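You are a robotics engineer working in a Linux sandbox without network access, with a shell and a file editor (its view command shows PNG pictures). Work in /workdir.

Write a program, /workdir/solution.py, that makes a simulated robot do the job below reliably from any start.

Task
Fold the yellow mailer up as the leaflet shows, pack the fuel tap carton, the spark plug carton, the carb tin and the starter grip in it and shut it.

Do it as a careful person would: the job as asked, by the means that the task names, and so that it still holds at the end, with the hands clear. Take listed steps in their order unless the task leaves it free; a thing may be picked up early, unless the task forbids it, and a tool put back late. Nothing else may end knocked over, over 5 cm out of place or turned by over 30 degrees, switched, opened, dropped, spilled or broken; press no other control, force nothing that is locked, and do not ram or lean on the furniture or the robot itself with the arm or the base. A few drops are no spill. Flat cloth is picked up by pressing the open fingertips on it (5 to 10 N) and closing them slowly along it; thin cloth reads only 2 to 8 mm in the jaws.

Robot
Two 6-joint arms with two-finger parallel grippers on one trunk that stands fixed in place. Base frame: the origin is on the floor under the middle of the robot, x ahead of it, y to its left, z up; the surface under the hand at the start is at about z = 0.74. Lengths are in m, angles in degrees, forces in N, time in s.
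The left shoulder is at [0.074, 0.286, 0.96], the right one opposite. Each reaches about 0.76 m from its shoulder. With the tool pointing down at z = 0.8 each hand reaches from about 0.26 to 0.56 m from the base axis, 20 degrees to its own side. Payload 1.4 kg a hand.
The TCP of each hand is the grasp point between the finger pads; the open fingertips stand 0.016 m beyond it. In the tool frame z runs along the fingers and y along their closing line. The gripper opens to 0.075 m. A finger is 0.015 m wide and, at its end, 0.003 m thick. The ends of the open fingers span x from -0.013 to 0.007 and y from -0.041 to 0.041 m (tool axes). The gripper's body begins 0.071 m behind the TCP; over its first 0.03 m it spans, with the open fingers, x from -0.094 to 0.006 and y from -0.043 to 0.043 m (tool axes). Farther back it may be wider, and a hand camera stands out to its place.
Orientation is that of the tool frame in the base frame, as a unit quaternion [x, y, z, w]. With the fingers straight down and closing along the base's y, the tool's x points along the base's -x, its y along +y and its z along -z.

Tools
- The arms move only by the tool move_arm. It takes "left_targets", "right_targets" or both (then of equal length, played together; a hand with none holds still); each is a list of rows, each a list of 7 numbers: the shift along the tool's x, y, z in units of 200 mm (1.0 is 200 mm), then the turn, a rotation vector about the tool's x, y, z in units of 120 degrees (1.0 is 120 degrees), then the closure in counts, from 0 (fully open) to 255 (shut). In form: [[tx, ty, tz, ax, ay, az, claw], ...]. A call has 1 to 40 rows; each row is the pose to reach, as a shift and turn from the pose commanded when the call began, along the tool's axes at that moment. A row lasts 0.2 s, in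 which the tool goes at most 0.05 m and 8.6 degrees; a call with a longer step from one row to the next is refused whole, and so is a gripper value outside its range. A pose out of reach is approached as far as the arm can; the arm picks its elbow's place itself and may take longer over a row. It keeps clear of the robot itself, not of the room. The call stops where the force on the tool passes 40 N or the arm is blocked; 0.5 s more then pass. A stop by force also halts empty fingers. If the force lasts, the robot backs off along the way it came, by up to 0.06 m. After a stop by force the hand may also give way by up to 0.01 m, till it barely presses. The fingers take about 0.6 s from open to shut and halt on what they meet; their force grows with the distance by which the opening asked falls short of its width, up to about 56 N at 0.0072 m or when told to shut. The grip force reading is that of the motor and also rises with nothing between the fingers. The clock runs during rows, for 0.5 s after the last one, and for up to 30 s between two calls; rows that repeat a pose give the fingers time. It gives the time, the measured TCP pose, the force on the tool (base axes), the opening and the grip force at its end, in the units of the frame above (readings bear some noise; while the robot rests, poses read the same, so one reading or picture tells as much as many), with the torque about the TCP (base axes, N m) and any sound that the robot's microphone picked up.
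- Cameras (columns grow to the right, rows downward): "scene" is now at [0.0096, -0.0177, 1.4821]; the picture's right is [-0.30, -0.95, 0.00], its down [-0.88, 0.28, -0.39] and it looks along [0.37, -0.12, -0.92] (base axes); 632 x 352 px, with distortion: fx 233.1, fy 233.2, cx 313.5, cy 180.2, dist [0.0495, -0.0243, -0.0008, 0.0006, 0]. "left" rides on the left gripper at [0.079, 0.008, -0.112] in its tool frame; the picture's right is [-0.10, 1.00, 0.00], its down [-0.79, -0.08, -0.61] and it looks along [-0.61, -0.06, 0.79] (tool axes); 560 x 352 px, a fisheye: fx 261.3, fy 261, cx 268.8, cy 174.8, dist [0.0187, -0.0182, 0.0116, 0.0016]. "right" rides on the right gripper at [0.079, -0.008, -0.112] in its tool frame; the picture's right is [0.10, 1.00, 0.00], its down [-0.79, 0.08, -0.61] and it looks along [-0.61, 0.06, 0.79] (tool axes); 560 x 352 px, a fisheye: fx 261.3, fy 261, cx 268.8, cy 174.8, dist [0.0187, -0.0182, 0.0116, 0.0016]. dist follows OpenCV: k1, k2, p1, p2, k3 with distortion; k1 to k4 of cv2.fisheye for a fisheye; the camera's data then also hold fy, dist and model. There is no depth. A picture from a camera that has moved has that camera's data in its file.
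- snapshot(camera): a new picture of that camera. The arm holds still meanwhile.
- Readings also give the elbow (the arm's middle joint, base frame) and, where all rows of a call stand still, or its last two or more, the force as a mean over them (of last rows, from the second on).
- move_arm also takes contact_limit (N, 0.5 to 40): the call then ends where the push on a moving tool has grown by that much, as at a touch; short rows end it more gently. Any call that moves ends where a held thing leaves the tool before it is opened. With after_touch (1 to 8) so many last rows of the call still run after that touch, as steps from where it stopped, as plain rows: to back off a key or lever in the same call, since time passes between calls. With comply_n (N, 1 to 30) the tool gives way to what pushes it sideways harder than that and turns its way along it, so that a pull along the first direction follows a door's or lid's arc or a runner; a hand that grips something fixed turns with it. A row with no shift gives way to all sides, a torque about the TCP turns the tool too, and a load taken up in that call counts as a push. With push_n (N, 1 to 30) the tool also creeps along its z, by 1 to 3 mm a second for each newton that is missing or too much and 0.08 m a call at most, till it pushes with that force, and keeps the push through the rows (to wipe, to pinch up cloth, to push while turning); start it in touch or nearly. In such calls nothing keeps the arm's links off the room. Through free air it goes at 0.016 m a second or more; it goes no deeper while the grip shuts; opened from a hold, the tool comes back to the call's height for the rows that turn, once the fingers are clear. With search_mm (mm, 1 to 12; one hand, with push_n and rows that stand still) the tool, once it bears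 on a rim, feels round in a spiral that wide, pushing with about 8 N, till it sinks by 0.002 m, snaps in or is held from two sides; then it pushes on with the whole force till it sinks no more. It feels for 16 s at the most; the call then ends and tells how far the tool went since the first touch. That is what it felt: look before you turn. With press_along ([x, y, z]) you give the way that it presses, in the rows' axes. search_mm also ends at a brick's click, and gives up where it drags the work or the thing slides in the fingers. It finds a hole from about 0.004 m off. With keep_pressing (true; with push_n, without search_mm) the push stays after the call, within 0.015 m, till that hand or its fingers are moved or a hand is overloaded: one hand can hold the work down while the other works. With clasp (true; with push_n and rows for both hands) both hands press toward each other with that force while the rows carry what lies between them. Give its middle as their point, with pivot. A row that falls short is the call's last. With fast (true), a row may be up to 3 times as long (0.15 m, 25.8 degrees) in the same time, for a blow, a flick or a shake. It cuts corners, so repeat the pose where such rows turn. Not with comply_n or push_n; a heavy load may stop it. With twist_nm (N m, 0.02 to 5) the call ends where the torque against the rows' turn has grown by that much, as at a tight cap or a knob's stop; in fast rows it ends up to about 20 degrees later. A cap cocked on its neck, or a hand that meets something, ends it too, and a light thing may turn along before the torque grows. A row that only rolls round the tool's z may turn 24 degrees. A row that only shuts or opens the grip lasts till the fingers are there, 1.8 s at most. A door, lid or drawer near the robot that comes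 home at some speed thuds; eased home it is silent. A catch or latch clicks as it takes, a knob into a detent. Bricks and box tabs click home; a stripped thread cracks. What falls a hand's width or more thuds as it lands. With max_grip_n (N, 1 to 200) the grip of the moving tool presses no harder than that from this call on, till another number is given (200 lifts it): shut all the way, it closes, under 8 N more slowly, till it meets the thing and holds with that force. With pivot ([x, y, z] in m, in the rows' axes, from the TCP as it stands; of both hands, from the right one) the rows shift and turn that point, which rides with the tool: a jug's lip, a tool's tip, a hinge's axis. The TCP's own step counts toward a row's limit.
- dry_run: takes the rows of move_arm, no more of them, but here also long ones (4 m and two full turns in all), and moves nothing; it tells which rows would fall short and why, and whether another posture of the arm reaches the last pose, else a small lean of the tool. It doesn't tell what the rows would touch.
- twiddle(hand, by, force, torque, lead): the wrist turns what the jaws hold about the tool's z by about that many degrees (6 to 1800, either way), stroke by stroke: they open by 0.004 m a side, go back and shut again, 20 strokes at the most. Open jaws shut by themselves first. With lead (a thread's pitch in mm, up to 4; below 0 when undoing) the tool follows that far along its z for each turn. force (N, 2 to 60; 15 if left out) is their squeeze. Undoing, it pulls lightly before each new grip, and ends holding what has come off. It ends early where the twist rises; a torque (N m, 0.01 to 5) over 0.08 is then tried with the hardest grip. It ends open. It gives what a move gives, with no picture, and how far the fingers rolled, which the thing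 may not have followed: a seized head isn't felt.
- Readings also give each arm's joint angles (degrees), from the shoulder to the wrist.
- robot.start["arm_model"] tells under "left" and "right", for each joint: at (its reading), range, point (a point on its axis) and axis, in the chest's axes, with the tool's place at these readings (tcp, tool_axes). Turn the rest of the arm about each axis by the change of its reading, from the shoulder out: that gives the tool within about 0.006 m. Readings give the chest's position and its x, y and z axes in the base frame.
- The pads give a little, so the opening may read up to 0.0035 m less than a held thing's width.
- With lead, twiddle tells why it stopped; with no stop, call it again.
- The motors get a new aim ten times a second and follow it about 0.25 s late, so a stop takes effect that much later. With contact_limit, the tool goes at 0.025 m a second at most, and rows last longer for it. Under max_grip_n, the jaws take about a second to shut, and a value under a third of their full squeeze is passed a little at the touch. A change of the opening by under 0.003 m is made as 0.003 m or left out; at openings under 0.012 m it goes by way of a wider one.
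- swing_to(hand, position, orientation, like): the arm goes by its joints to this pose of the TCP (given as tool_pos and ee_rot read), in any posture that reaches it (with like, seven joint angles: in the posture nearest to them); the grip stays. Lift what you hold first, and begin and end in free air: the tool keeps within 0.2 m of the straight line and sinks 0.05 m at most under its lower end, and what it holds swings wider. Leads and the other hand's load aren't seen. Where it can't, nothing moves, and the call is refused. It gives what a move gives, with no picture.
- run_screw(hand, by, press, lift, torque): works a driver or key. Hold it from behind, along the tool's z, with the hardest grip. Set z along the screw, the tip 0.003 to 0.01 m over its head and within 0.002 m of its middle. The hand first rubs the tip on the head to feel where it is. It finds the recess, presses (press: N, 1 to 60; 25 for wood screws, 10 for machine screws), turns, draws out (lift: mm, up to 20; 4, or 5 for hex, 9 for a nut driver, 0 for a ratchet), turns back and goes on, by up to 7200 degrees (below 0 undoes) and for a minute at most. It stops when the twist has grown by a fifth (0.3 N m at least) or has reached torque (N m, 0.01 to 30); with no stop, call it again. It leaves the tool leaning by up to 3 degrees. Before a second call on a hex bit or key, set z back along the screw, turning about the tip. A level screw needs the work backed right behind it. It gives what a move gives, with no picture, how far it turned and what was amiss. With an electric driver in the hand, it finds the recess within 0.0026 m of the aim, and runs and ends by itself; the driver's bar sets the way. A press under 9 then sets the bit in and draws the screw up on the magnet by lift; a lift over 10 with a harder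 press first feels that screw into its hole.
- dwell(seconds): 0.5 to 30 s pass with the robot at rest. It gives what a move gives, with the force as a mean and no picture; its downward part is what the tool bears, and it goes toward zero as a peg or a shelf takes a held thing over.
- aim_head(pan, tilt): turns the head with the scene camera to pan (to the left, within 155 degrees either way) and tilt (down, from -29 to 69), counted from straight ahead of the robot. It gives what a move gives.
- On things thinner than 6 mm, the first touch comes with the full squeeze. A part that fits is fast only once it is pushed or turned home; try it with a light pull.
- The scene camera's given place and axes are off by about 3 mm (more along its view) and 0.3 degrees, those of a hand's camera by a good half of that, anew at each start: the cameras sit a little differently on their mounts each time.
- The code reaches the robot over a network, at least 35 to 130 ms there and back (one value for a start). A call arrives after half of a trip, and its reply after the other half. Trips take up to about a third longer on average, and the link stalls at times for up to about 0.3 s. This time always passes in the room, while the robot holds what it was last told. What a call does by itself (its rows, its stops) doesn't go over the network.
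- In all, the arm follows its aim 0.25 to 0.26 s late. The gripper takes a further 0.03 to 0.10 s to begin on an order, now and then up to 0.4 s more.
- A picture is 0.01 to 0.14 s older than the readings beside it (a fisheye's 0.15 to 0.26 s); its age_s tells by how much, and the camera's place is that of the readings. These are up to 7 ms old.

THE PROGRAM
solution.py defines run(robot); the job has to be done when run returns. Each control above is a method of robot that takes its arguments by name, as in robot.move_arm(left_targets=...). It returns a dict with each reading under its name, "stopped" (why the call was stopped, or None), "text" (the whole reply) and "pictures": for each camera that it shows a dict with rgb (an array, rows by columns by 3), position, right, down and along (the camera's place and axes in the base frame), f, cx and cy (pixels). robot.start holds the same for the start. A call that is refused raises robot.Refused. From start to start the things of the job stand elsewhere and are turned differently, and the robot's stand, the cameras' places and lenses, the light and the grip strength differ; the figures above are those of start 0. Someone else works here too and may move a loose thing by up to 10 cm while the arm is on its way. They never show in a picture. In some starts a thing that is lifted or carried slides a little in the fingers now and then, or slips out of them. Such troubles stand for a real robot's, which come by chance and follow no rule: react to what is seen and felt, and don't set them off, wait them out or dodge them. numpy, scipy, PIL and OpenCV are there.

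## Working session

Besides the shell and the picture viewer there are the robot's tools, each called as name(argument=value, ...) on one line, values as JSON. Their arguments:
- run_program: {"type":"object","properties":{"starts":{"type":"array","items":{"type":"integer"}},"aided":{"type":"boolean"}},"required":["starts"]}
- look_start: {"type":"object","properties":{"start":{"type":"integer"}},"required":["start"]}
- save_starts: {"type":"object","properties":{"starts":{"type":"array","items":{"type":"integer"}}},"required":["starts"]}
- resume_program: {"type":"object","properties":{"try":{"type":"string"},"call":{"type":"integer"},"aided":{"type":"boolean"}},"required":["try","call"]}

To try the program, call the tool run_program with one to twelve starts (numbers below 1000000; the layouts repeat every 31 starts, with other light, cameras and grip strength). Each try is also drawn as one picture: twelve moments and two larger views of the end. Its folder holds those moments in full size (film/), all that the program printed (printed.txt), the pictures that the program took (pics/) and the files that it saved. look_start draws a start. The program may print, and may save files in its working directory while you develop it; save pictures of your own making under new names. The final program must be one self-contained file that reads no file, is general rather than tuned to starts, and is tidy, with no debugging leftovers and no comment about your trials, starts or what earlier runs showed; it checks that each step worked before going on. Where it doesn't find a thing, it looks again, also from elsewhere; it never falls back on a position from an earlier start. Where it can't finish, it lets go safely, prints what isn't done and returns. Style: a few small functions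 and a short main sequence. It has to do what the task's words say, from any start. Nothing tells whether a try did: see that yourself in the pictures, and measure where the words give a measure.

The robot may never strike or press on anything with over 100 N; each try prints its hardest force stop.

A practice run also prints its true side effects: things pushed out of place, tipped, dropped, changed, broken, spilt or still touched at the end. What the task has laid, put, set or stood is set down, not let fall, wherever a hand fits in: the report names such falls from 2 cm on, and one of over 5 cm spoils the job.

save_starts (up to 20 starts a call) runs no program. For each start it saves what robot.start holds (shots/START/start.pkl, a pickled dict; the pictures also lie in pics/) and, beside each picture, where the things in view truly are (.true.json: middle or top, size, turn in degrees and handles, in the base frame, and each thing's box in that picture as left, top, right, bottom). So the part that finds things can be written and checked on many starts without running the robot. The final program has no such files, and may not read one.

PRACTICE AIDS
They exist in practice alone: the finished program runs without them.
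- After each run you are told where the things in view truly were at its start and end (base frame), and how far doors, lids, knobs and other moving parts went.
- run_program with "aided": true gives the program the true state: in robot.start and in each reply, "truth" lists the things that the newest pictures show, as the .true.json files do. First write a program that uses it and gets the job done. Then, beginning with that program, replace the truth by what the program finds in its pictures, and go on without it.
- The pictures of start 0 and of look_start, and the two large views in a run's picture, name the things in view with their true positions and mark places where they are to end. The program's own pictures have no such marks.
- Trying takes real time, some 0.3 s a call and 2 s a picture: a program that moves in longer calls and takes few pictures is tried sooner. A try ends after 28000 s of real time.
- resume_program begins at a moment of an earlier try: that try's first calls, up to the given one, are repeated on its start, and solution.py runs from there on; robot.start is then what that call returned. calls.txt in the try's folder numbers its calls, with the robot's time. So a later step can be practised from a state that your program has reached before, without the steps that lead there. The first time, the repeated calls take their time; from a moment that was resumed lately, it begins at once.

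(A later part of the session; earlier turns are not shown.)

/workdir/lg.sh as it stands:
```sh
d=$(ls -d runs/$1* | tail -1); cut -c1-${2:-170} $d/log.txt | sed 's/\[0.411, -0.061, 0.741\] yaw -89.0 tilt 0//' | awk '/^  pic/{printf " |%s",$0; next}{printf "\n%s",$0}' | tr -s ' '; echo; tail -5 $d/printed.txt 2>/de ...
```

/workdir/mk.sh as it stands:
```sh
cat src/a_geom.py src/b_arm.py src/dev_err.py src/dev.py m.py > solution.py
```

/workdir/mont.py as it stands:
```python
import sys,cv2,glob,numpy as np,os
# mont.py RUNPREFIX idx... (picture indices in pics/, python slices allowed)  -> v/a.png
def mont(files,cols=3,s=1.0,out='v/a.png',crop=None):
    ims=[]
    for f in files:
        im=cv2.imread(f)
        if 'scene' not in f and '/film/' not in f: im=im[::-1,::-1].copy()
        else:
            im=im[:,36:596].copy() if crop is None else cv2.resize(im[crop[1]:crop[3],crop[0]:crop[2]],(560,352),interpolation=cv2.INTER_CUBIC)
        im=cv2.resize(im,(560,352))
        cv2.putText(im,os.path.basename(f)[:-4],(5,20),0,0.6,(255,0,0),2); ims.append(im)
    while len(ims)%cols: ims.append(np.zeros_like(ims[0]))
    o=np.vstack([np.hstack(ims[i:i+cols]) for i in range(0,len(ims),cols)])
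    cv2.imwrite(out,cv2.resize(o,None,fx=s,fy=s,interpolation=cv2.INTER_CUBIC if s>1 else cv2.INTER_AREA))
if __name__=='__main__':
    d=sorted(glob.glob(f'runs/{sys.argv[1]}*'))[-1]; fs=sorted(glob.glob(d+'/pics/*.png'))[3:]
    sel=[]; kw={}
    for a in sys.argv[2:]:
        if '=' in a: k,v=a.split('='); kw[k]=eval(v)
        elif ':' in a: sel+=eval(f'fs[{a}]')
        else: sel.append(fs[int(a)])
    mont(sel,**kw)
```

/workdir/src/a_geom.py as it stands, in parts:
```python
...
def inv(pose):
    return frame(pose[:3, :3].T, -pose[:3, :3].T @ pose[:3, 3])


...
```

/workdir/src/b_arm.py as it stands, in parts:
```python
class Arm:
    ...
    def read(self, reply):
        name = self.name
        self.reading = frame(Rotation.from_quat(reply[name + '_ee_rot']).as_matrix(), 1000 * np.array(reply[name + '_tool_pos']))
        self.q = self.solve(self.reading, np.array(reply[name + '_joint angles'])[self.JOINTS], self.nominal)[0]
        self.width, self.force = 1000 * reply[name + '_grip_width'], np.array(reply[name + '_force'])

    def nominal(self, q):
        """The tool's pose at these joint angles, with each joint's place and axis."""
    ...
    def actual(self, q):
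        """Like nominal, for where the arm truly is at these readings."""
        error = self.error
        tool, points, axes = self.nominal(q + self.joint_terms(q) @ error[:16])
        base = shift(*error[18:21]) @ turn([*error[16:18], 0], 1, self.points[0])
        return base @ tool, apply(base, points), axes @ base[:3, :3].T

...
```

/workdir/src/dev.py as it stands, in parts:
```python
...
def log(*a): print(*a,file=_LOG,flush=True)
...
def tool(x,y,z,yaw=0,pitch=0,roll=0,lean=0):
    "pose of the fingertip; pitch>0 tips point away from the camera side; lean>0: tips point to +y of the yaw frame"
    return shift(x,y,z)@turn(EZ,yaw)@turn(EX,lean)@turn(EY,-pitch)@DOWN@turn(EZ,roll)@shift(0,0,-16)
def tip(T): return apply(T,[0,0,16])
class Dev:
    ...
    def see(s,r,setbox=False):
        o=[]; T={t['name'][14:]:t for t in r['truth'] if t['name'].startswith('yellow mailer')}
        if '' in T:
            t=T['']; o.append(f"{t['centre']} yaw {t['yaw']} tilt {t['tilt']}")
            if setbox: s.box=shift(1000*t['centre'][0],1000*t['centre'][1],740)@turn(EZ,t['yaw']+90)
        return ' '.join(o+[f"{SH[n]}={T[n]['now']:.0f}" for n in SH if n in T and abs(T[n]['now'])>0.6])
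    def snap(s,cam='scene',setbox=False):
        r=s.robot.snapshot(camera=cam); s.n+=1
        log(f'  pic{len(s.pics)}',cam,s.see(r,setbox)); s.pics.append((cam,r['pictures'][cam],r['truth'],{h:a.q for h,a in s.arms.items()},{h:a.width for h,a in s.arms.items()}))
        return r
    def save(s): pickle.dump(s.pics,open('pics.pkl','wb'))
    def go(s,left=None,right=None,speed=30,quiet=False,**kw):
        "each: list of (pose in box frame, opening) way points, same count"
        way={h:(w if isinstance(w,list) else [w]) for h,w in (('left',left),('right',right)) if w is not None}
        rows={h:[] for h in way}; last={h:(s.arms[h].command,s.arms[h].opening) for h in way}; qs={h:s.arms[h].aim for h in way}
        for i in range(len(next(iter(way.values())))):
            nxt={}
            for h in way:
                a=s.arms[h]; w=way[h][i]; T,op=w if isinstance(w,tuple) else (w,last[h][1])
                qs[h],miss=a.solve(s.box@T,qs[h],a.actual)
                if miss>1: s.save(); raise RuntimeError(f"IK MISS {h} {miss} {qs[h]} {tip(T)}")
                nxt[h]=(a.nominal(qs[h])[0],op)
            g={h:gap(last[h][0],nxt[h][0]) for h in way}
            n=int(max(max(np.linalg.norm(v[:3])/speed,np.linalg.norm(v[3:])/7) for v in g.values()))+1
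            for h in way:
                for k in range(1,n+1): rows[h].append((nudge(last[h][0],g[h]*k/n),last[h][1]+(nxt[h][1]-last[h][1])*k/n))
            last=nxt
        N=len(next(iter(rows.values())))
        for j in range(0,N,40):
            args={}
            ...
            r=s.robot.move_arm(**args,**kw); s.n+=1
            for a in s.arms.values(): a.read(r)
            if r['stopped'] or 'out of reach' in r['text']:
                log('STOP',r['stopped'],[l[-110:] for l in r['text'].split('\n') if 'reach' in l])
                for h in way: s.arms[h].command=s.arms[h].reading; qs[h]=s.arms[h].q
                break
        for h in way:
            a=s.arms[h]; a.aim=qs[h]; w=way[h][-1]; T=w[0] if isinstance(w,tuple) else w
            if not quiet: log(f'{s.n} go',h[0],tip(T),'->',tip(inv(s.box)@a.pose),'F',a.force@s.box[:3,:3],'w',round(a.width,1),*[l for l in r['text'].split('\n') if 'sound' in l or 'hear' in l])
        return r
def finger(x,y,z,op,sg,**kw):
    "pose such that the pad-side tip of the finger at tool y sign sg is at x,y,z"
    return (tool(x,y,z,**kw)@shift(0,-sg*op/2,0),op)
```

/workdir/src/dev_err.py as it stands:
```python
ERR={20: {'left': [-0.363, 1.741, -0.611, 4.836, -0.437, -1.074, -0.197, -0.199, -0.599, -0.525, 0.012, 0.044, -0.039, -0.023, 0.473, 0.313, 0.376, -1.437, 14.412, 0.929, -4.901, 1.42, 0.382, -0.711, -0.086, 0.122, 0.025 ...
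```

View /workdir/v/a.png

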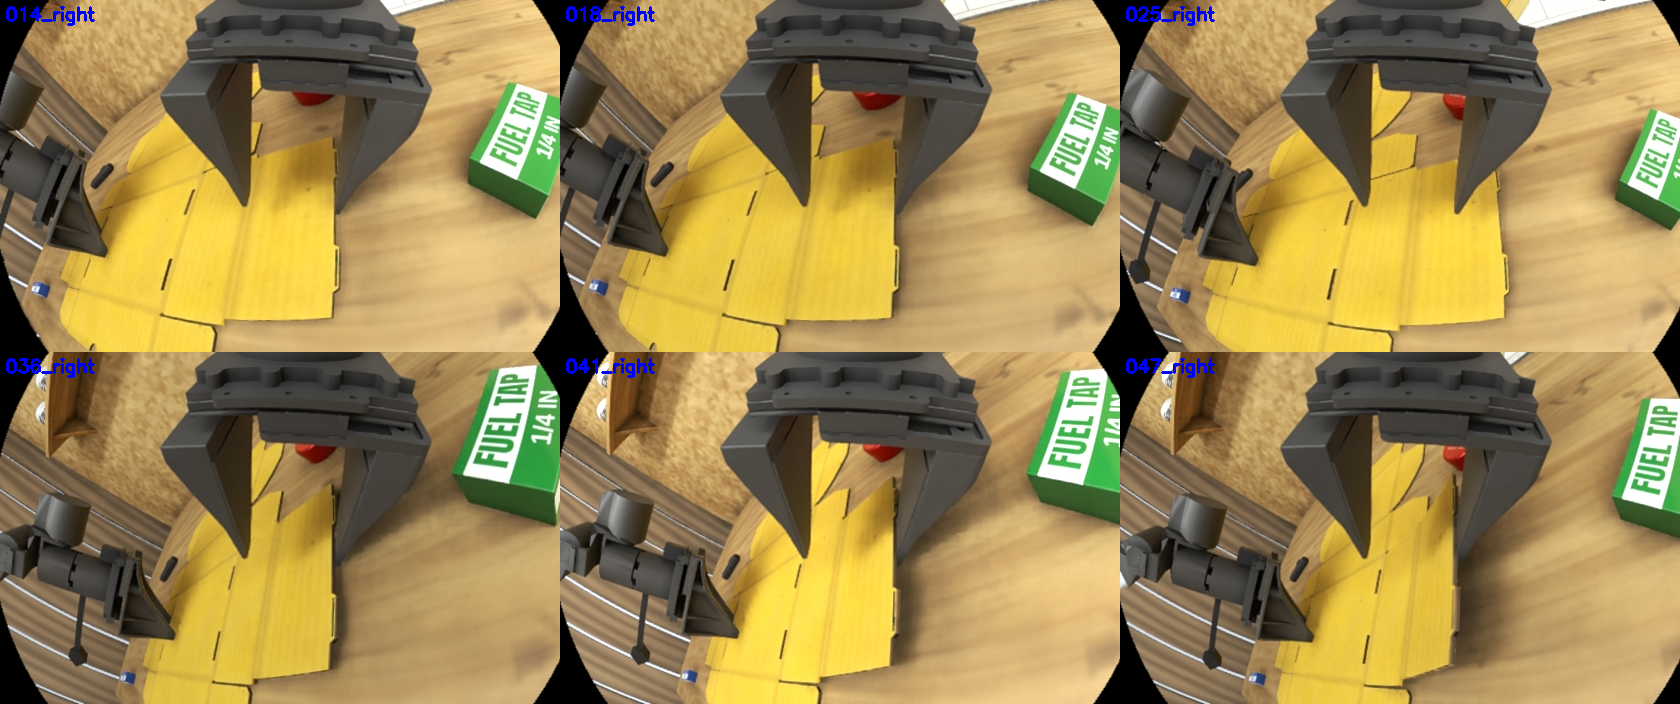

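```bash
cd /workdir; cat > m.py <<'E'
def run(robot):
    d=Dev(robot,ERR[20])
    L=lambda z:tool(90,95,z,yaw=-30,pitch=25)
    d.go(right=(tool(0,-250,120),50))
    d.go(left=(L(60),0)); d.go(left=L(-25))
    R=lambda y,z,lean=50:finger(0,y,z,50,-1,lean=lean)
    d.go(right=[R(-250,40),R(-250,8)]); d.go(right=[R(-250,2),R(-238,2),R(-226,3),R(-222,7),R(-222,16),R(-220,24)],speed=4)
    def A(th,rho,phi):
        t=np.radians(th); return R(-108.2-rho*np.cos(t)-1.5*np.sin(t),1.5+rho*np.sin(t)-1.5*np.cos(t),90-phi)
    d.go(right=[A(20,115,40),A(30,105,40),A(45,85,40)],speed=8); d.snap('right')
    arc=lambda a,b:[A(t,72,max(40,t-8)) for t in np.linspace(a,b,int(abs(a-b)/10)+1)]
    last=45
    for top in (60,90,120,140):
        d.go(right=arc(last,top),speed=10); d.snap('right')
        if top==90: robot.dwell(seconds=10); d.snap('right')
        last=top-45
        d.go(right=arc(top,max(last,40))+([A(last,100,40)] if last<40 else []),speed=10); d.snap('right')
        last=max(last,45)
    d.go(right=A(95,150,90)); d.snap('right'); d.snap()
    robot.dwell(seconds=30); d.snap('right'); robot.dwell(seconds=30); d.snap('right')
    d.save()
E
sh mk.sh
```

```text
(no output)
```

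run_program(starts=[20], aided=true)

```text
start 20: the program crashed; ended at 41 s after 21 calls; force stops 1, the hardest at 40 N; side effects: kit mailer back is still touched; picture: runs/010_start20/film.png
truly, at the start (base frame, m): yellow mailer middle [0.411, -0.061, 0.741], turned -89.0 degrees; fuel tap carton middle [0.423, -0.414, 0.751], turned -45.0 degrees; yellow mailer inside top [0.415, -0.061, 0.743], turned -89.0 degrees; spark plug carton middle [0.306, 0.289, 0.751], turned 96.0 degrees; carb tin middle [0.548, -0.286, 0.749], turned -132.0 degrees; starter grip middle [0.581, 0.199, 0.749], turned 118.0 degrees; yellow mailer left front ear middle [0.312, 0.072, 0.741], turned to -0.0 degrees (shut 90.0, open 0.0); yellow mailer front wall middle [0.313, -0.063, 0.741], turned to 0.0 degrees (shut 90.0, open 0.0); yellow mailer left outer wall middle [0.409, 0.079, 0.741], turned to 0.0 degrees (shut 90.0, open 0.0); yellow mailer left wall top middle [0.408, 0.114, 0.741], turned to 0.0 degrees (shut 90.0, open 0.0); yellow mailer left inner wall middle [0.408, 0.148, 0.741], turned to 0.0 degrees (shut 90.0, open 0.0); yellow mailer right front ear middle [0.316, -0.198, 0.741], turned to -0.0 degrees (shut 90.0, open 0.0); yellow mailer right outer wall middle [0.413, -0.201, 0.741], turned to 0.0 degrees (shut 90.0, open 0.0); yellow mailer right wall top middle [0.414, -0.236, 0.741], turned to 0.0 degrees (shut 90.0, open 0.0); yellow mailer left back ear middle [0.506, 0.075, 0.741], turned to 0.0 degrees (shut 90.0, open 0.0); yellow mailer right inner wall middle [0.414, -0.27, 0.741], turned to 0.0 degrees (shut 90.0, open 0.0)
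truly, at the end (base frame, m): yellow mailer middle [0.408, -0.05, 0.741], turned -92.0 degrees; fuel tap carton middle [0.423, -0.414, 0.751], turned -45.0 degrees; yellow mailer inside top [0.412, -0.05, 0.743], turned -92.0 degrees; spark plug carton middle [0.306, 0.289, 0.751], turned 96.0 degrees; carb tin middle [0.548, -0.286, 0.749], turned -132.0 degrees; starter grip middle [0.581, 0.199, 0.749], turned 118.0 degrees; yellow mailer left back ear middle [0.51, 0.081, 0.742], turned to 0.1 degrees (shut 90.0, open 0.0); yellow mailer back wall middle [0.506, -0.053, 0.741], turned to -0.0 degrees (shut 90.0, open 0.0); yellow mailer left outer wall middle [0.413, 0.09, 0.742], turned to 0.0 degrees (shut 90.0, open 0.0); yellow mailer right outer wall middle [0.403, -0.19, 0.742], turned to 0.0 degrees (shut 90.0, open 0.0); yellow mailer left lid wing middle [0.608, 0.064, 0.742], turned to 0.1 degrees (shut 90.0, open 0.0); yellow mailer left wall top middle [0.414, 0.125, 0.742], turned to -0.0 degrees (shut 90.0, open 0.0); yellow mailer right wall top middle [0.402, -0.224, 0.742], turned to -0.0 degrees (shut 90.0, open 0.0); yellow mailer right back ear middle [0.5, -0.188, 0.742], turned to 0.0 degrees (shut 90.0, open 0.0); yellow mailer lid middle [0.602, -0.057, 0.741], turned to 0.0 degrees (shut 90.0, open 0.0); yellow mailer left inner wall middle [0.416, 0.159, 0.742], turned to -0.0 degrees (shut 90.0, open 0.0)
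truly, parts that move: yellow mailer left front ear turns from 90 (shut) to 0 (open) degrees: -0 at the start, -0 to -0 on the way, -0 at the end; yellow mailer front wall turns from 90 (shut) to 0 (open) degrees: 0 at the start, 0 to 0 on the way, 0 at the end; yellow mailer left outer wall turns from 90 (shut) to 0 (open) degrees: 0 at the start, 0 to 0.1 on the way, 0 at the end; yellow mailer left wall top turns from 90 (shut) to 0 (open) degrees: 0 at the start, 0 to 0 on the way, -0 at the end; yellow mailer left inner wall turns from 90 (shut) to 0 (open) degrees: 0 at the start, 0 to 0 on the way, -0 at the end; yellow mailer right front ear turns from 90 (shut) to 0 (open) degrees: -0 at the start, -0 to -0 on the way, 0 at the end; yellow mailer right outer wall turns from 90 (shut) to 0 (open) degrees: 0 at the start, 0 to 0 on the way, 0 at the end; yellow mailer right wall top turns from 90 (shut) to 0 (open) degrees: 0 at the start, 0 to 0 on the way, -0 at the end
Traceback (most recent call last):
  File "solution.py", line 217, in run
    d.go(right=arc(last,top),speed=10); d.snap('right')
    ~~~~^^^^^^^^^^^^^^^^^^^^^^^^^^^^^^
  File "solution.py", line 176, in go
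    if miss>1: s.save(); raise RuntimeError(f"IK MISS {h} {miss} {qs[h]} {tip(T)}")
                         ^^^^^^^^^^^^^^^^^^^^^^^^^^^^^^^^^^^^^^^^^^^^^^^^^^^^^^^^^^
RuntimeError: IK MISS right 25.548753589234586 [ 40.7  87.7  14.3  88.  121.3  47.7] [  0.  -35.4  32.2]
```

```bash
cd /workdir; sh lg.sh 010; python3 mont.py 010 0 3 6 8 10 11 cols=3
```

```text
1 go r [ 0. -250. 120.] -> [ -2.1 -250.1 120.3] F [-1. 0.1 0.7] w 50.0
2 go l [90. 95. 60.] -> [89.4 95.3 61.9] F [-4.3 2.2 0.5] w 0.0
STOP stopped in row 3 (left hand): the force on the tool passed its limit at 40 N (the readings are from after the stop); the commanded pose is now the measured one []
3 go l [ 90. 95. -25.] -> [91.9 94. 7.3] F [ 0.6 -0.9 0.7] w 0.2
4 go r [ 0. -233.9 27.2] -> [ -3.1 -233.3 29.1] F [-2. 0.6 1.2] w 50.0
5 go r [ 0. -203.9 43.2] -> [ -2.8 -206. 40.3] F [ 0.2 -0.3 -0.4] w 50.0
6 go r [ 0. -153.3 79.7] -> [ -2.7 -154.5 78.1] F [ 1.5 -0.8 -0.4] w 50.0 | pic0 right [0.408, -0.05, 0.741] yaw -92.0 tilt 0
8 go r [ 0. -125.8 78.5] -> [ -2. -125.8 78.8] F [ 0.2 -0. -1. ] w 50.0 | pic1 right [0.408, -0.05, 0.741] yaw -92.0 tilt 0
10 go r [ 0. -189.1 45.1] -> [ -2.2 -187.4 46.6] F [-0.4 0.6 0.7] w 50.0 | pic2 right [0.408, -0.05, 0.741] yaw -92.0 tilt 0
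12 go r [ 0. -84.9 77. ] -> [ -1.5 -85.5 78.8] F [-1.1 -0.7 -0.2] w 50.0 | pic3 right [0.408, -0.05, 0.741] yaw -92.0 tilt 0 | pic4 right [0.408, -0.05, 0.741] yaw -92.0 tilt 0
15 go r [ 0. -144.1 70.5] -> [ -0.5 -143.8 71.1] F [ 1.2 -0.1 0.5] w 50.0 | pic5 right [0.408, -0.05, 0.741] yaw -92.0 tilt 0
STOP None ['hed as far as the arm can: row 13 (row 13: the arm would meet the other arm; short by 0.004 m and 2.0 degrees)']
17 go r [ 0. -50.3 55.2] -> [ -2.7 -63.2 68.7] F [-0.5 -0.1 -0.1] w 50.0 | pic6 right [0.408, -0.05, 0.741] yaw -92.0 tilt 0
STOP None ['ached as far as the arm can: row 1 (row 1: the arm would meet the other arm; short by 0.008 m and 4.0 degrees)']
19 go r [ 0. -105.3 80.4] -> [ -2.5 -63. 68.7] F [-0.3 -0.4 0.2] w 50.0 | pic7 right [0.408, -0.05, 0.741] yaw -92.0 tilt 0
    ~~~~^^^^^^^^^^^^^^^^^^^^^^^^^^^^^^
  File "solution.py", line 176, in go
    if miss>1: s.save(); raise RuntimeError(f"IK MISS {h} {miss} {qs[h]} {tip(T)}")
                         ^^^^^^^^^^^^^^^^^^^^^^^^^^^^^^^^^^^^^^^^^^^^^^^^^^^^^^^^^^
RuntimeError: IK MISS right 25.548753589234586 [ 40.7  87.7  14.3  88.  121.3  47.7] [  0.  -35.4  32.2]Traceback (most recent call last):
  File "/workdir/mont.py", line 21, in <module>
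    else: sel.append(fs[int(a)])
                     ~~^^^^^^^^
IndexError: list index out of range
```

View /workdir/v/a.png

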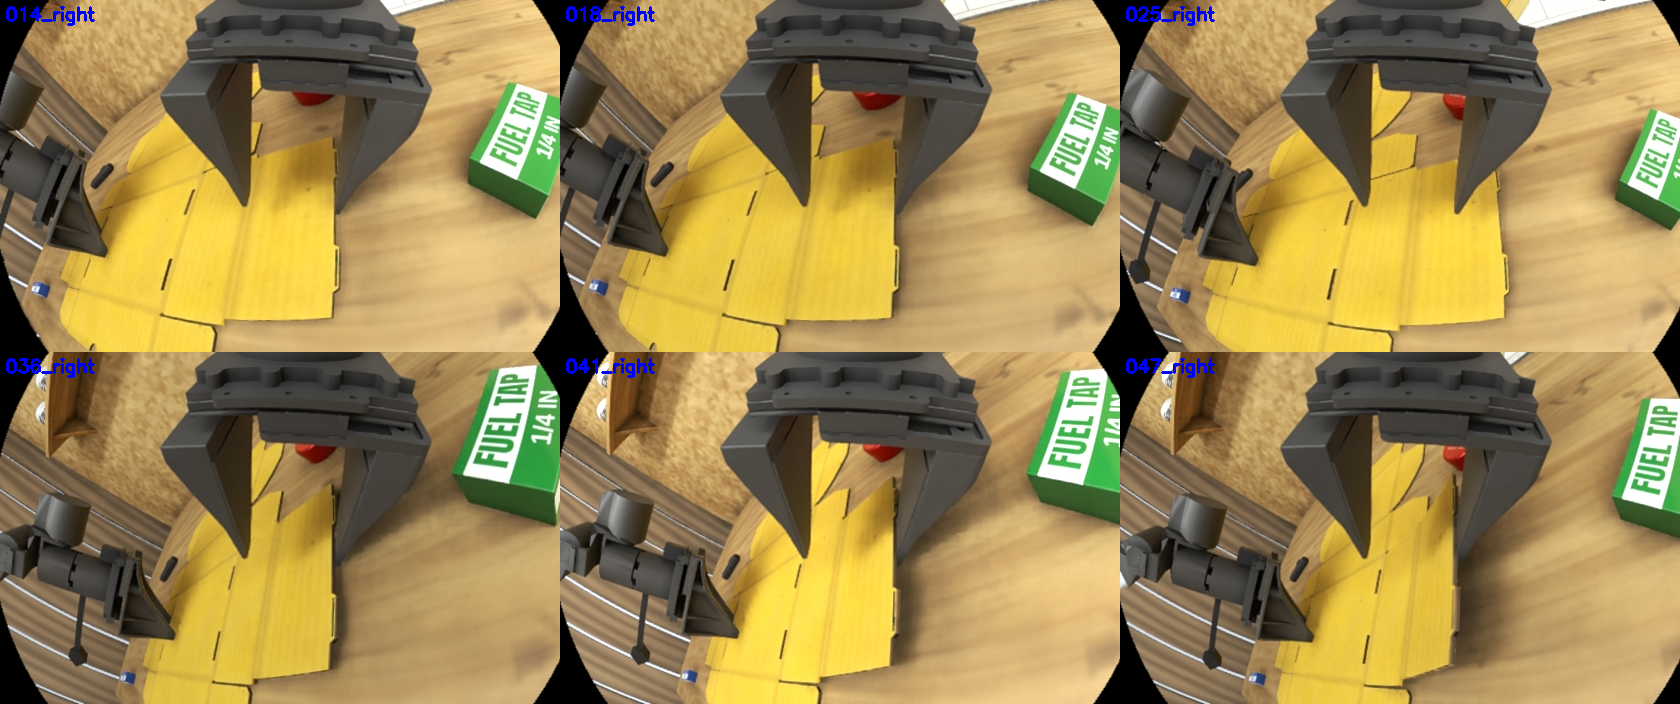

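```bash
cd /workdir; cat > m.py <<'E'
def run(robot):
    d=Dev(robot,ERR[20])
    L=lambda z:tool(20,100,z,yaw=-70,pitch=35)
    d.go(right=(tool(0,-250,120),75))
    d.go(left=(L(60),0)); d.go(left=L(15)); d.go(left=L(-25),speed=5)
    R=lambda y,z,lean=50:finger(0,y,z,75,-1,lean=lean)
    d.go(right=[R(-250,40),R(-250,10)]); d.go(right=[R(-250,2),R(-238,2),R(-226,3),R(-222,7),R(-222,16),R(-220,24)],speed=3)
    def A(th,rho,phi):
        t=np.radians(th); return R(-108.2-rho*np.cos(t)-1.5*np.sin(t),1.5+rho*np.sin(t)-1.5*np.cos(t),90-phi)
    d.go(right=[A(20,115,40),A(30,105,40),A(45,85,40)],speed=8); d.snap('right')
    arc=lambda a,b:[A(t,72,np.clip(t-8,40,75)) for t in np.linspace(a,b,int(abs(a-b)/10)+1)]
    last=45
    for top in (60,90,120,140):
        d.go(right=arc(last,top),speed=10); d.snap('right')
        if top==90: robot.dwell(seconds=10); d.snap('right')
        last=top-45
        d.go(right=arc(top,max(last,40))+([A(last,100,40)] if last<40 else []),speed=10); d.snap('right')
        last=max(last,45)
    d.go(right=A(70,150,75)); d.snap('right'); d.snap()
    robot.dwell(seconds=30); d.snap('right'); robot.dwell(seconds=30); d.snap('right')
    d.save()
E
sh mk.sh; rm v/a.png
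```

```text
(no output)
```

run_program(starts=[20], aided=true)

```text
start 20: the program ran to its end; ended at 117 s after 33 calls; force stops 1, the hardest at 40 N; side effects: kit mailer is still touched; picture: runs/011_start20/film.png
truly, at the start (base frame, m): yellow mailer middle [0.411, -0.061, 0.741], turned -89.0 degrees; fuel tap carton middle [0.423, -0.414, 0.751], turned -45.0 degrees; yellow mailer inside top [0.415, -0.061, 0.743], turned -89.0 degrees; spark plug carton middle [0.306, 0.289, 0.751], turned 96.0 degrees; carb tin middle [0.548, -0.286, 0.749], turned -132.0 degrees; starter grip middle [0.581, 0.199, 0.749], turned 118.0 degrees; yellow mailer left front ear middle [0.312, 0.072, 0.741], turned to -0.0 degrees (shut 90.0, open 0.0); yellow mailer front wall middle [0.313, -0.063, 0.741], turned to 0.0 degrees (shut 90.0, open 0.0); yellow mailer left outer wall middle [0.409, 0.079, 0.741], turned to 0.0 degrees (shut 90.0, open 0.0); yellow mailer left wall top middle [0.408, 0.114, 0.741], turned to 0.0 degrees (shut 90.0, open 0.0); yellow mailer left inner wall middle [0.408, 0.148, 0.741], turned to 0.0 degrees (shut 90.0, open 0.0); yellow mailer right front ear middle [0.316, -0.198, 0.741], turned to -0.0 degrees (shut 90.0, open 0.0); yellow mailer right outer wall middle [0.413, -0.201, 0.741], turned to 0.0 degrees (shut 90.0, open 0.0); yellow mailer right wall top middle [0.414, -0.236, 0.741], turned to 0.0 degrees (shut 90.0, open 0.0); yellow mailer left back ear middle [0.506, 0.075, 0.741], turned to 0.0 degrees (shut 90.0, open 0.0); yellow mailer right inner wall middle [0.414, -0.27, 0.741], turned to 0.0 degrees (shut 90.0, open 0.0)
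truly, at the end (base frame, m): yellow mailer middle [0.417, -0.068, 0.741], turned -91.0 degrees; fuel tap carton middle [0.423, -0.414, 0.751], turned -45.0 degrees; yellow mailer inside top [0.421, -0.068, 0.743], turned -91.0 degrees; spark plug carton middle [0.306, 0.289, 0.751], turned 96.0 degrees; carb tin middle [0.548, -0.286, 0.749], turned -132.0 degrees; starter grip middle [0.581, 0.199, 0.749], turned 118.0 degrees; yellow mailer left outer wall middle [0.42, 0.072, 0.742], turned to 0.1 degrees (shut 90.0, open 0.0); yellow mailer left wall top middle [0.421, 0.107, 0.742], turned to -0.0 degrees (shut 90.0, open 0.0); yellow mailer left back ear middle [0.517, 0.065, 0.742], turned to 0.0 degrees (shut 90.0, open 0.0); yellow mailer left inner wall middle [0.421, 0.141, 0.742], turned to -0.0 degrees (shut 90.0, open 0.0); yellow mailer left front ear middle [0.323, 0.069, 0.742], turned to 0.0 degrees (shut 90.0, open 0.0); yellow mailer back wall middle [0.515, -0.07, 0.741], turned to 0.0 degrees (shut 90.0, open 0.0); yellow mailer front wall middle [0.319, -0.066, 0.742], turned to 0.0 degrees (shut 90.0, open 0.0); yellow mailer right outer wall middle [0.414, -0.208, 0.742], turned to 0.0 degrees (shut 90.0, open 0.0); yellow mailer right wall top middle [0.413, -0.243, 0.742], turned to -0.0 degrees (shut 90.0, open 0.0); yellow mailer left lid wing middle [0.616, 0.048, 0.742], turned to 0.0 degrees (shut 90.0, open 0.0)
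truly, parts that move: yellow mailer left front ear turns from 90 (shut) to 0 (open) degrees: -0 at the start, -0 to -0 on the way, 0 at the end; yellow mailer front wall turns from 90 (shut) to 0 (open) degrees: 0 at the start, 0 to 0 on the way, 0 at the end; yellow mailer left outer wall turns from 90 (shut) to 0 (open) degrees: 0 at the start, 0 to 0.2 on the way, 0.1 at the end; yellow mailer left wall top turns from 90 (shut) to 0 (open) degrees: 0 at the start, 0 to 0 on the way, -0 at the end; yellow mailer left inner wall turns from 90 (shut) to 0 (open) degrees: 0 at the start, 0 to 0 on the way, -0 at the end; yellow mailer right front ear turns from 90 (shut) to 0 (open) degrees: -0 at the start, -0 to -0 on the way, 0 at the end; yellow mailer right outer wall turns from 90 (shut) to 0 (open) degrees: 0 at the start, 0 to 0 on the way, 0 at the end; yellow mailer right wall top turns from 90 (shut) to 0 (open) degrees: 0 at the start, 0 to 0 on the way, -0 at the end
```

```bash
cd /workdir; sh lg.sh 011; python3 mont.py 011 0 3 6 8 10 11 cols=3
```

```text
1 go r [ 0. -250. 120.] -> [ -0.4 -250.3 120.6] F [-2.9 0.3 0. ] w 75.0
2 go l [ 20. 100. 60.] -> [20.3 99.1 61.7] F [-1.4 0.4 0.7] w 0.0
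3 go l [ 20. 100. 15.] -> [21.7 99.9 17.4] F [-1.2 -0.3 0.8] w 0.0
STOP stopped in row 8 (left hand): the force on the tool passed its limit at 40 N (the readings are from after the stop); the commanded pose is now the measured one []
4 go l [ 20. 100. -25.] -> [36.1 85.4 6.5] F [ 0.8 -1.5 -0.3] w 0.0
5 go r [ 0. -225.9 38.7] -> [ 0.5 -227.2 41.2] F [-0.7 -0.9 0.3] w 75.0
6 go r [ 0. -195.9 52.7] -> [ -1.3 -198.6 50.2] F [ 0.8 -0.5 -0.8] w 75.0
7 go r [ 0. -145.3 89.3] -> [ -1.9 -147.1 87.9] F [ 0.4 -0.2 -1. ] w 75.0 | pic0 right [0.417, -0.067, 0.741] yaw -91.0 tilt 0
9 go r [ 0. -115.9 86.2] -> [ -1.2 -115.8 84.8] F [ 1.7 -0.6 -0.3] w 75.0 | pic1 right [0.417, -0.067, 0.741] yaw -91.0 tilt 0
11 go r [ 0. -181.1 54.7] -> [ -1.2 -179.7 57. ] F [-2.6 1.5 -0.1] w 75.0 | pic2 right [0.417, -0.067, 0.741] yaw -91.0 tilt 0
13 go r [ 0. -73.5 83.2] -> [ -0.4 -74. 84.9] F [-2.2 -1.2 0.3] w 75.0 | pic3 right [0.417, -0.067, 0.741] yaw -91.0 tilt 0 | pic4 right [0.417, -0.067, 0.741] yaw -91.0 tilt 0
16 go r [ 0. -136.1 80.1] -> [ -0.6 -136.5 81.9] F [-1.8 1. 1.4] w 75.0 | pic5 right [0.417, -0.068, 0.741] yaw -91.0 tilt 0
18 go r [ 0. -37.3 74.3] -> [ -0.5 -37.9 77.8] F [2.1 0.6 0.1] w 75.0 | pic6 right [0.417, -0.068, 0.741] yaw -91.0 tilt 0
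20 go r [ 0. -93.8 85.3] -> [ -1.1 -94.3 83.9] F [2. 0.3 0. ] w 75.0 | pic7 right [0.417, -0.068, 0.741] yaw -91.0 tilt 0
22 go r [ 0. -17.8 58.6] -> [ -0.7 -18.6 61.1] F [-1.3 -0.4 -0.1] w 75.0 | pic8 right [0.417, -0.068, 0.741] yaw -91.0 tilt 0
24 go r [ 0. -67.2 83.1] -> [ 0.5 -66.7 81.6] F [ 0.6 0.4 -0.8] w 75.0 | pic9 right [0.417, -0.068, 0.741] yaw -91.0 tilt 0
26 go r [ 0. -124.7 151.6] -> [ -1.6 -124.8 148.3] F [-1.4 0.9 -1.3] w 75.0 | pic10 right [0.417, -0.068, 0.741] yaw -91.0 tilt 0 | pic11 scene [0.417, -0.068, 0.741] yaw -91.0 tilt 0 | pic12 right [0.417, -0.068, 0.741] yaw -91.0 tilt 0 | pic13 right [0.417, -0.068, 0.741] yaw -91.0 tilt 0
```

```bash
cd /workdir; cat > m.py <<'E'
def run(robot):
    d=Dev(robot,ERR[20]); out=[]
    d.go(right=(tool(0,-250,120),75))
    for x,y,yaw,pitch,lean in ((20,100,-70,35,0),(-40,60,-30,0,0),(0,80,20,10,-25),(-30,60,-110,-10,20)):
        L=lambda z:tool(x,y,z,yaw=yaw,pitch=pitch,lean=lean); a=d.arms['left']
        d.go(left=(L(50),0),quiet=True); d.go(left=L(12),quiet=True)
        for z in (5,1,-3,-7,-11,-7,-3,1):
            r=d.go(left=L(z),speed=5,quiet=True); tl,P,A=a.nominal(a.q)
            tau=np.cross(A,tl[:3,3]-P)@a.force/1000+A@np.array(r['left_moment'])
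            out.append((a.aim-a.q,tau,a.force))
        d.go(left=L(50),quiet=True)
    pickle.dump(out,open('k.pkl','wb'))
    # guard probes
    d.go(left=tool(0,300,150),right=tool(0,-250,150))
    a=d.arms['right']; T=inv(a.command)@d.box@tool(0,250,150)
    log(robot.dry_run(right_targets=[[*map(float,T[:3,3]/200),0,0,0,0]])['text'])
    b=d.arms['left']; U=inv(b.command)@d.box@tool(0,0,100); T=inv(a.command)@d.box@tool(0,0,100)
    log(robot.dry_run(right_targets=[[*map(float,T[:3,3]/200*k/8),0,0,0,0] for k in range(1,9)],left_targets=[[*map(float,U[:3,3]/200*k/8),0,0,0,0] for k in range(1,9)])['text'])
E
sh mk.sh
```

```text
(no output)
```

run_program(starts=[20], aided=true)

```text
start 20: the program ran to its end; ended at 54 s after 48 calls; force stops 0; side effects: none; picture: runs/012_start20/film.png
truly, at the start (base frame, m): yellow mailer middle [0.411, -0.061, 0.741], turned -89.0 degrees; fuel tap carton middle [0.423, -0.414, 0.751], turned -45.0 degrees; yellow mailer inside top [0.415, -0.061, 0.743], turned -89.0 degrees; spark plug carton middle [0.306, 0.289, 0.751], turned 96.0 degrees; carb tin middle [0.548, -0.286, 0.749], turned -132.0 degrees; starter grip middle [0.581, 0.199, 0.749], turned 118.0 degrees; yellow mailer left front ear middle [0.312, 0.072, 0.741], turned to -0.0 degrees (shut 90.0, open 0.0); yellow mailer front wall middle [0.313, -0.063, 0.741], turned to 0.0 degrees (shut 90.0, open 0.0); yellow mailer left outer wall middle [0.409, 0.079, 0.741], turned to 0.0 degrees (shut 90.0, open 0.0); yellow mailer left wall top middle [0.408, 0.114, 0.741], turned to 0.0 degrees (shut 90.0, open 0.0); yellow mailer left inner wall middle [0.408, 0.148, 0.741], turned to 0.0 degrees (shut 90.0, open 0.0);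 yellow mailer right front ear middle [0.316, -0.198, 0.741], turned to -0.0 degrees (shut 90.0, open 0.0); yellow mailer right outer wall middle [0.413, -0.201, 0.741], turned to 0.0 degrees (shut 90.0, open 0.0); yellow mailer right wall top middle [0.414, -0.236, 0.741], turned to 0.0 degrees (shut 90.0, open 0.0); yellow mailer left back ear middle [0.506, 0.075, 0.741], turned to 0.0 degrees (shut 90.0, open 0.0); yellow mailer right inner wall middle [0.414, -0.27, 0.741], turned to 0.0 degrees (shut 90.0, open 0.0)
truly, at the end (base frame, m): yellow mailer middle [0.416, -0.067, 0.741], turned -89.0 degrees; fuel tap carton middle [0.423, -0.414, 0.751], turned -45.0 degrees; yellow mailer inside top [0.42, -0.067, 0.743], turned -89.0 degrees; spark plug carton middle [0.306, 0.289, 0.751], turned 96.0 degrees; carb tin middle [0.548, -0.286, 0.749], turned -132.0 degrees; starter grip middle [0.581, 0.199, 0.749], turned 118.0 degrees; yellow mailer right inner wall middle [0.419, -0.276, 0.742], turned to -0.0 degrees (shut 90.0, open 0.0); yellow mailer right wall top middle [0.418, -0.242, 0.742], turned to 0.0 degrees (shut 90.0, open 0.0); yellow mailer left inner wall middle [0.414, 0.142, 0.742], turned to -0.0 degrees (shut 90.0, open 0.0); yellow mailer right outer wall middle [0.418, -0.207, 0.742], turned to 0.0 degrees (shut 90.0, open 0.0); yellow mailer left wall top middle [0.414, 0.108, 0.742], turned to -0.0 degrees (shut 90.0, open 0.0); yellow mailer right front ear middle [0.321, -0.203, 0.742], turned to -0.0 degrees (shut 90.0, open 0.0); yellow mailer right back ear middle [0.515, -0.201, 0.742], turned to 0.0 degrees (shut 90.0, open 0.0); yellow mailer left outer wall middle [0.414, 0.073, 0.742], turned to 0.0 degrees (shut 90.0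, open 0.0); yellow mailer left front ear middle [0.318, 0.066, 0.742], turned to 0.0 degrees (shut 90.0, open 0.0); yellow mailer left back ear middle [0.511, 0.069, 0.742], turned to 0.0 degrees (shut 90.0, open 0.0)
truly, parts that move: yellow mailer left front ear turns from 90 (shut) to 0 (open) degrees: -0 at the start, -0 to -0 on the way, 0 at the end; yellow mailer front wall turns from 90 (shut) to 0 (open) degrees: 0 at the start, 0 to 0 on the way, 0 at the end; yellow mailer left outer wall turns from 90 (shut) to 0 (open) degrees: 0 at the start, 0 to 0 on the way, 0 at the end; yellow mailer left wall top turns from 90 (shut) to 0 (open) degrees: 0 at the start, 0 to 0 on the way, -0 at the end; yellow mailer left inner wall turns from 90 (shut) to 0 (open) degrees: 0 at the start, 0 to 0 on the way, -0 at the end; yellow mailer right front ear turns from 90 (shut) to 0 (open) degrees: -0 at the start, -0 to -0 on the way, -0 at the end; yellow mailer right outer wall turns from 90 (shut) to 0 (open) degrees: 0 at the start, 0 to 0 on the way, 0 at the end; yellow mailer right wall top turns from 90 (shut) to 0 (open) degrees: 0 at the start, 0 to 0 on the way, 0 at the end
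```

```bash
cd /workdir; cat runs/012*/log.txt; python3 - <<'E'
import pickle,numpy as np
np.set_printoptions(precision=2,suppress=True,linewidth=200)
o=pickle.load(open('runs/012_start20/k.pkl','rb')); dq=np.radians([a for a,b,c in o]); t=np.array([b for a,b,c in o])
for j in range(6):
    k=np.polyfit(dq[:,j],-t[:,j],1); print(j,k,np.std(np.polyval(k,dq[:,j])+t[:,j]),np.ptp(t[:,j]))
print(np.array([c[2] for a,b,c in o]).reshape(4,-1))
E
```

```text
1 go r [   0. -250.  120.] -> [  -0.4 -250.3  120.6] F [-2.9  0.3  0. ] w 75.0
46 go l [  0. 300. 150.] -> [  0.2 299.4 150. ] F [ 0.3  0.6 -0.2] w 0.0
46 go r [   0. -250.  150.] -> [  -1.2 -250.6  146.1] F [-0.2 -0.1 -0.6] w 75.0
right hand would fall short: row 1 (row 1: joint 4 at its end (1 is at the shoulder); short by 0.174 m and 0.0 degrees; no clear posture reaches the last pose from here)
left hand would fall short: row 7 (row 7: the arm would meet the other arm; short by 0.026 m and 0.0 degrees; no clear posture reaches the last pose from here; it does with the tool turned by [-15.0, 0.0, -1.0] degrees about the base axes)
right hand would fall short: row 7 (row 7: the arm would meet the other arm; short by 0.023 m and 0.0 degrees; another posture of the arm reaches the last pose)
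0 [77.39 -0.06] 0.28697761879835426 1.1897593402643343
1 [62.16  0.18] 0.4268661237604876 2.828311591724554
2 [55.98  0.13] 0.3842740008254458 1.6085701940113921
3 [8.35 0.09] 0.21502232316286493 1.0064803274941903
4 [10.19  0.  ] 0.121442905034651 0.5974878927641301
5 [ 0.97 -0.01] 0.03618151583024275 0.1552173626171597
[[ 0.5  2.3  2.3  5.7  5.3  5.3  3.7  1.1]
 [-0.3  0.9  2.9  5.5  6.   4.   2.6  1.1]
 [ 1.   1.3  2.1  4.6  5.1  2.7  2.1  0.5]
 [ 0.   2.4  3.1  5.6  6.8  6.1  4.5  2.6]]
```

```bash
cd /workdir; python3 - <<'E'
s=open('src/dev.py').read()
s=s.replace("T,op=w if isinstance(w,tuple) else (w,last[h][1])","T,op,*F=w if isinstance(w,tuple) else (w,last[h][1])")
s=s.replace("nxt[h]=(a.nominal(qs[h])[0],op)","""q=qs[h]
                if F:
                    tl,P,A=a.actual(q); q=q+np.degrees(np.cross(A,tip(tl)-P)@(s.box[:3,:3]@F[0])/1000/[80,80,80,10,10,10])
                nxt[h]=(a.nominal(q)[0],op)""")
open('src/dev.py','w').write(s)
s=open('m.py').read()
E
cat > m.py <<'E'
def run(robot):
    d=Dev(robot,ERR[20])
    L=lambda z:tool(0,85,z,yaw=-70,pitch=35)
    d.go(right=(tool(0,-250,120),75))
    d.go(left=(L(60),0)); d.go(left=L(12)); d.go(left=[L(2),(L(2),0,[0,0,-14])],speed=5)
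    R=lambda y,z,lean=50:finger(0,y,z,75,-1,lean=lean)
    d.go(right=[R(-250,40),R(-250,10)]); d.go(right=[R(-250,2),R(-238,2),R(-226,3),R(-222,7),R(-222,16),R(-220,24)],speed=3)
    def A(th,rho,phi):
        t=np.radians(th); return R(-108.2-rho*np.cos(t)-1.5*np.sin(t),1.5+rho*np.sin(t)-1.5*np.cos(t),90-phi)
    d.go(right=[A(20,115,40),A(30,105,40),A(45,85,40)],speed=8); r=d.snap('right')
    if 'Ro' not in d.see(r): return
    arc=lambda a,b:[A(t,72,np.clip(t-8,40,75)) for t in np.linspace(a,b,int(abs(a-b)/10)+1)]
    last=45
    for top in (60,90,120,140):
        d.go(right=arc(last,top),speed=10); d.snap('right')
        if top==90: robot.dwell(seconds=10); d.snap('right')
        last=top-45
        d.go(right=arc(top,max(last,40))+([A(last,100,40)] if last<40 else []),speed=10); d.snap('right')
        last=max(last,45)
    d.go(right=A(70,150,75)); d.snap('right'); d.snap()
    robot.dwell(seconds=30); d.snap('right'); robot.dwell(seconds=30); d.snap('right')
    d.save()
E
sh mk.sh
```

```text
(no output)
```

run_program(starts=[20], aided=true)

```text
start 20: the program ran to its end; ended at 22 s after 8 calls; force stops 0; side effects: kit mailer is still touched; picture: runs/013_start20/film.png
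truly, at the start (base frame, m): yellow mailer middle [0.411, -0.061, 0.741], turned -89.0 degrees; fuel tap carton middle [0.423, -0.414, 0.751], turned -45.0 degrees; yellow mailer inside top [0.415, -0.061, 0.743], turned -89.0 degrees; spark plug carton middle [0.306, 0.289, 0.751], turned 96.0 degrees; carb tin middle [0.548, -0.286, 0.749], turned -132.0 degrees; starter grip middle [0.581, 0.199, 0.749], turned 118.0 degrees; yellow mailer left front ear middle [0.312, 0.072, 0.741], turned to -0.0 degrees (shut 90.0, open 0.0); yellow mailer front wall middle [0.313, -0.063, 0.741], turned to 0.0 degrees (shut 90.0, open 0.0); yellow mailer left outer wall middle [0.409, 0.079, 0.741], turned to 0.0 degrees (shut 90.0, open 0.0); yellow mailer left wall top middle [0.408, 0.114, 0.741], turned to 0.0 degrees (shut 90.0, open 0.0); yellow mailer left inner wall middle [0.408, 0.148, 0.741], turned to 0.0 degrees (shut 90.0, open 0.0); yellow mailer right front ear middle [0.316, -0.198, 0.741], turned to -0.0 degrees (shut 90.0, open 0.0); yellow mailer right outer wall middle [0.413, -0.201, 0.741], turned to 0.0 degrees (shut 90.0, open 0.0); yellow mailer right wall top middle [0.414, -0.236, 0.741], turned to 0.0 degrees (shut 90.0, open 0.0); yellow mailer left back ear middle [0.506, 0.075, 0.741], turned to 0.0 degrees (shut 90.0, open 0.0); yellow mailer right inner wall middle [0.414, -0.27, 0.741], turned to 0.0 degrees (shut 90.0, open 0.0)
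truly, at the end (base frame, m): yellow mailer middle [0.411, -0.061, 0.741], turned -89.0 degrees; fuel tap carton middle [0.423, -0.414, 0.751], turned -45.0 degrees; yellow mailer inside top [0.415, -0.061, 0.743], turned -89.0 degrees; spark plug carton middle [0.306, 0.289, 0.751], turned 96.0 degrees; carb tin middle [0.548, -0.286, 0.749], turned -132.0 degrees; starter grip middle [0.581, 0.199, 0.749], turned 118.0 degrees; yellow mailer left outer wall middle [0.409, 0.079, 0.741], turned to 0.0 degrees (shut 90.0, open 0.0); yellow mailer left wall top middle [0.408, 0.114, 0.742], turned to -0.0 degrees (shut 90.0, open 0.0); yellow mailer right wall top middle [0.414, -0.236, 0.742], turned to -0.0 degrees (shut 90.0, open 0.0); yellow mailer right outer wall middle [0.413, -0.201, 0.742], turned to 0.0 degrees (shut 90.0, open 0.0); yellow mailer left front ear middle [0.312, 0.072, 0.742], turned to 0.0 degrees (shut 90.0, open 0.0); yellow mailer right inner wall middle [0.414, -0.27, 0.742], turned to -0.0 degrees (shut 90.0, open 0.0); yellow mailer left back ear middle [0.506, 0.075, 0.741], turned to 0.0 degrees (shut 90.0, open 0.0); yellow mailer left inner wall middle [0.408, 0.148, 0.742], turned to -0.0 degrees (shut 90.0, open 0.0); yellow mailer front wall middle [0.313, -0.063, 0.742], turned to 0.0 degrees (shut 90.0, open 0.0); yellow mailer right back ear middle [0.51, -0.194, 0.742], turned to -0.0 degrees (shut 90.0, open 0.0)
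truly, parts that move: yellow mailer left front ear turns from 90 (shut) to 0 (open) degrees: -0 at the start, -0 to -0 on the way, 0 at the end; yellow mailer front wall turns from 90 (shut) to 0 (open) degrees: 0 at the start, 0 to 0 on the way, 0 at the end; yellow mailer left outer wall turns from 90 (shut) to 0 (open) degrees: 0 at the start, 0 to 0 on the way, 0 at the end; yellow mailer left wall top turns from 90 (shut) to 0 (open) degrees: 0 at the start, 0 to 0 on the way, -0 at the end; yellow mailer left inner wall turns from 90 (shut) to 0 (open) degrees: 0 at the start, 0 to 0 on the way, -0 at the end; yellow mailer right front ear turns from 90 (shut) to 0 (open) degrees: -0 at the start, -0 to -0 on the way, -0 at the end; yellow mailer right outer wall turns from 90 (shut) to 0 (open) degrees: 0 at the start, 0 to 0 on the way, 0 at the end; yellow mailer right wall top turns from 90 (shut) to 0 (open) degrees: 0 at the start, 0 to 0 on the way, -0 at the end
```

```bash
cd /workdir; sh lg.sh 013; python3 mont.py 013 0 3 6 8 10 11 cols=3
```

```text
1 go r [ 0. -250. 120.] -> [ -0.6 -250. 120.9] F [-2.2 0.1 0.2] w 75.0
2 go l [ 0. 85. 60.] -> [ 1.1 83.7 62.9] F [-0. -0.7 0.5] w 0.0
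3 go l [ 0. 85. 12.] -> [ 1.4 84.6 14. ] F [ 0.1 -0.6 1.9] w 0.0
4 go l [ 0. 85. 2.] -> [-3.8 83.2 2. ] F [ 0.2 1.7 16.7] w 0.0
5 go r [ 0. -225.9 38.7] -> [ 1. -226.1 40.2] F [-0. -0.1 0.5] w 75.0
6 go r [ 0. -195.9 52.7] -> [ -0.5 -197. 49.4] F [-0.1 -0.1 -0.2] w 75.0
7 go r [ 0. -145.3 89.3] -> [ -1.2 -146.1 87.3] F [ 1.3 -0.5 1. ] w 75.0 | pic0 right Traceback (most recent call last):
  File "/workdir/mont.py", line 21, in <module>
    else: sel.append(fs[int(a)])
                     ~~^^^^^^^^
IndexError: list index out of range
```

```bash
cd /workdir; python3 - <<'E'
s=open('src/dev.py').read()
s=s.replace("tip(T),'->',tip(inv(s.box)@a.pose)","tip(T),'err',tip(inv(s.box)@a.pose)-tip(T)")
open('src/dev.py','w').write(s)
s=open('m.py').read()
s=s.replace("d.go(right=[R(-250,2),R(-238,2),R(-226,3),R(-222,7),R(-222,16),R(-220,24)],speed=3)","""
    for y,z,f in ((-250,2,(0,0,-2)),(-240,2,(0,1,-2)),(-232,2,(0,2,-2)),(-228,2,(0,3,-1)),(-228,5,(0,3,0)),(-226,12,(0,3,0)),(-222,24,(0,2,0))):
        d.go(right=(*R(y,z),f),speed=3); d.snap('right')""")
s=s.replace("R(-250,10)]); ","R(-250,10)])")
open('m.py','w').write(s)
E
sh mk.sh
```

```text
(no output)
```

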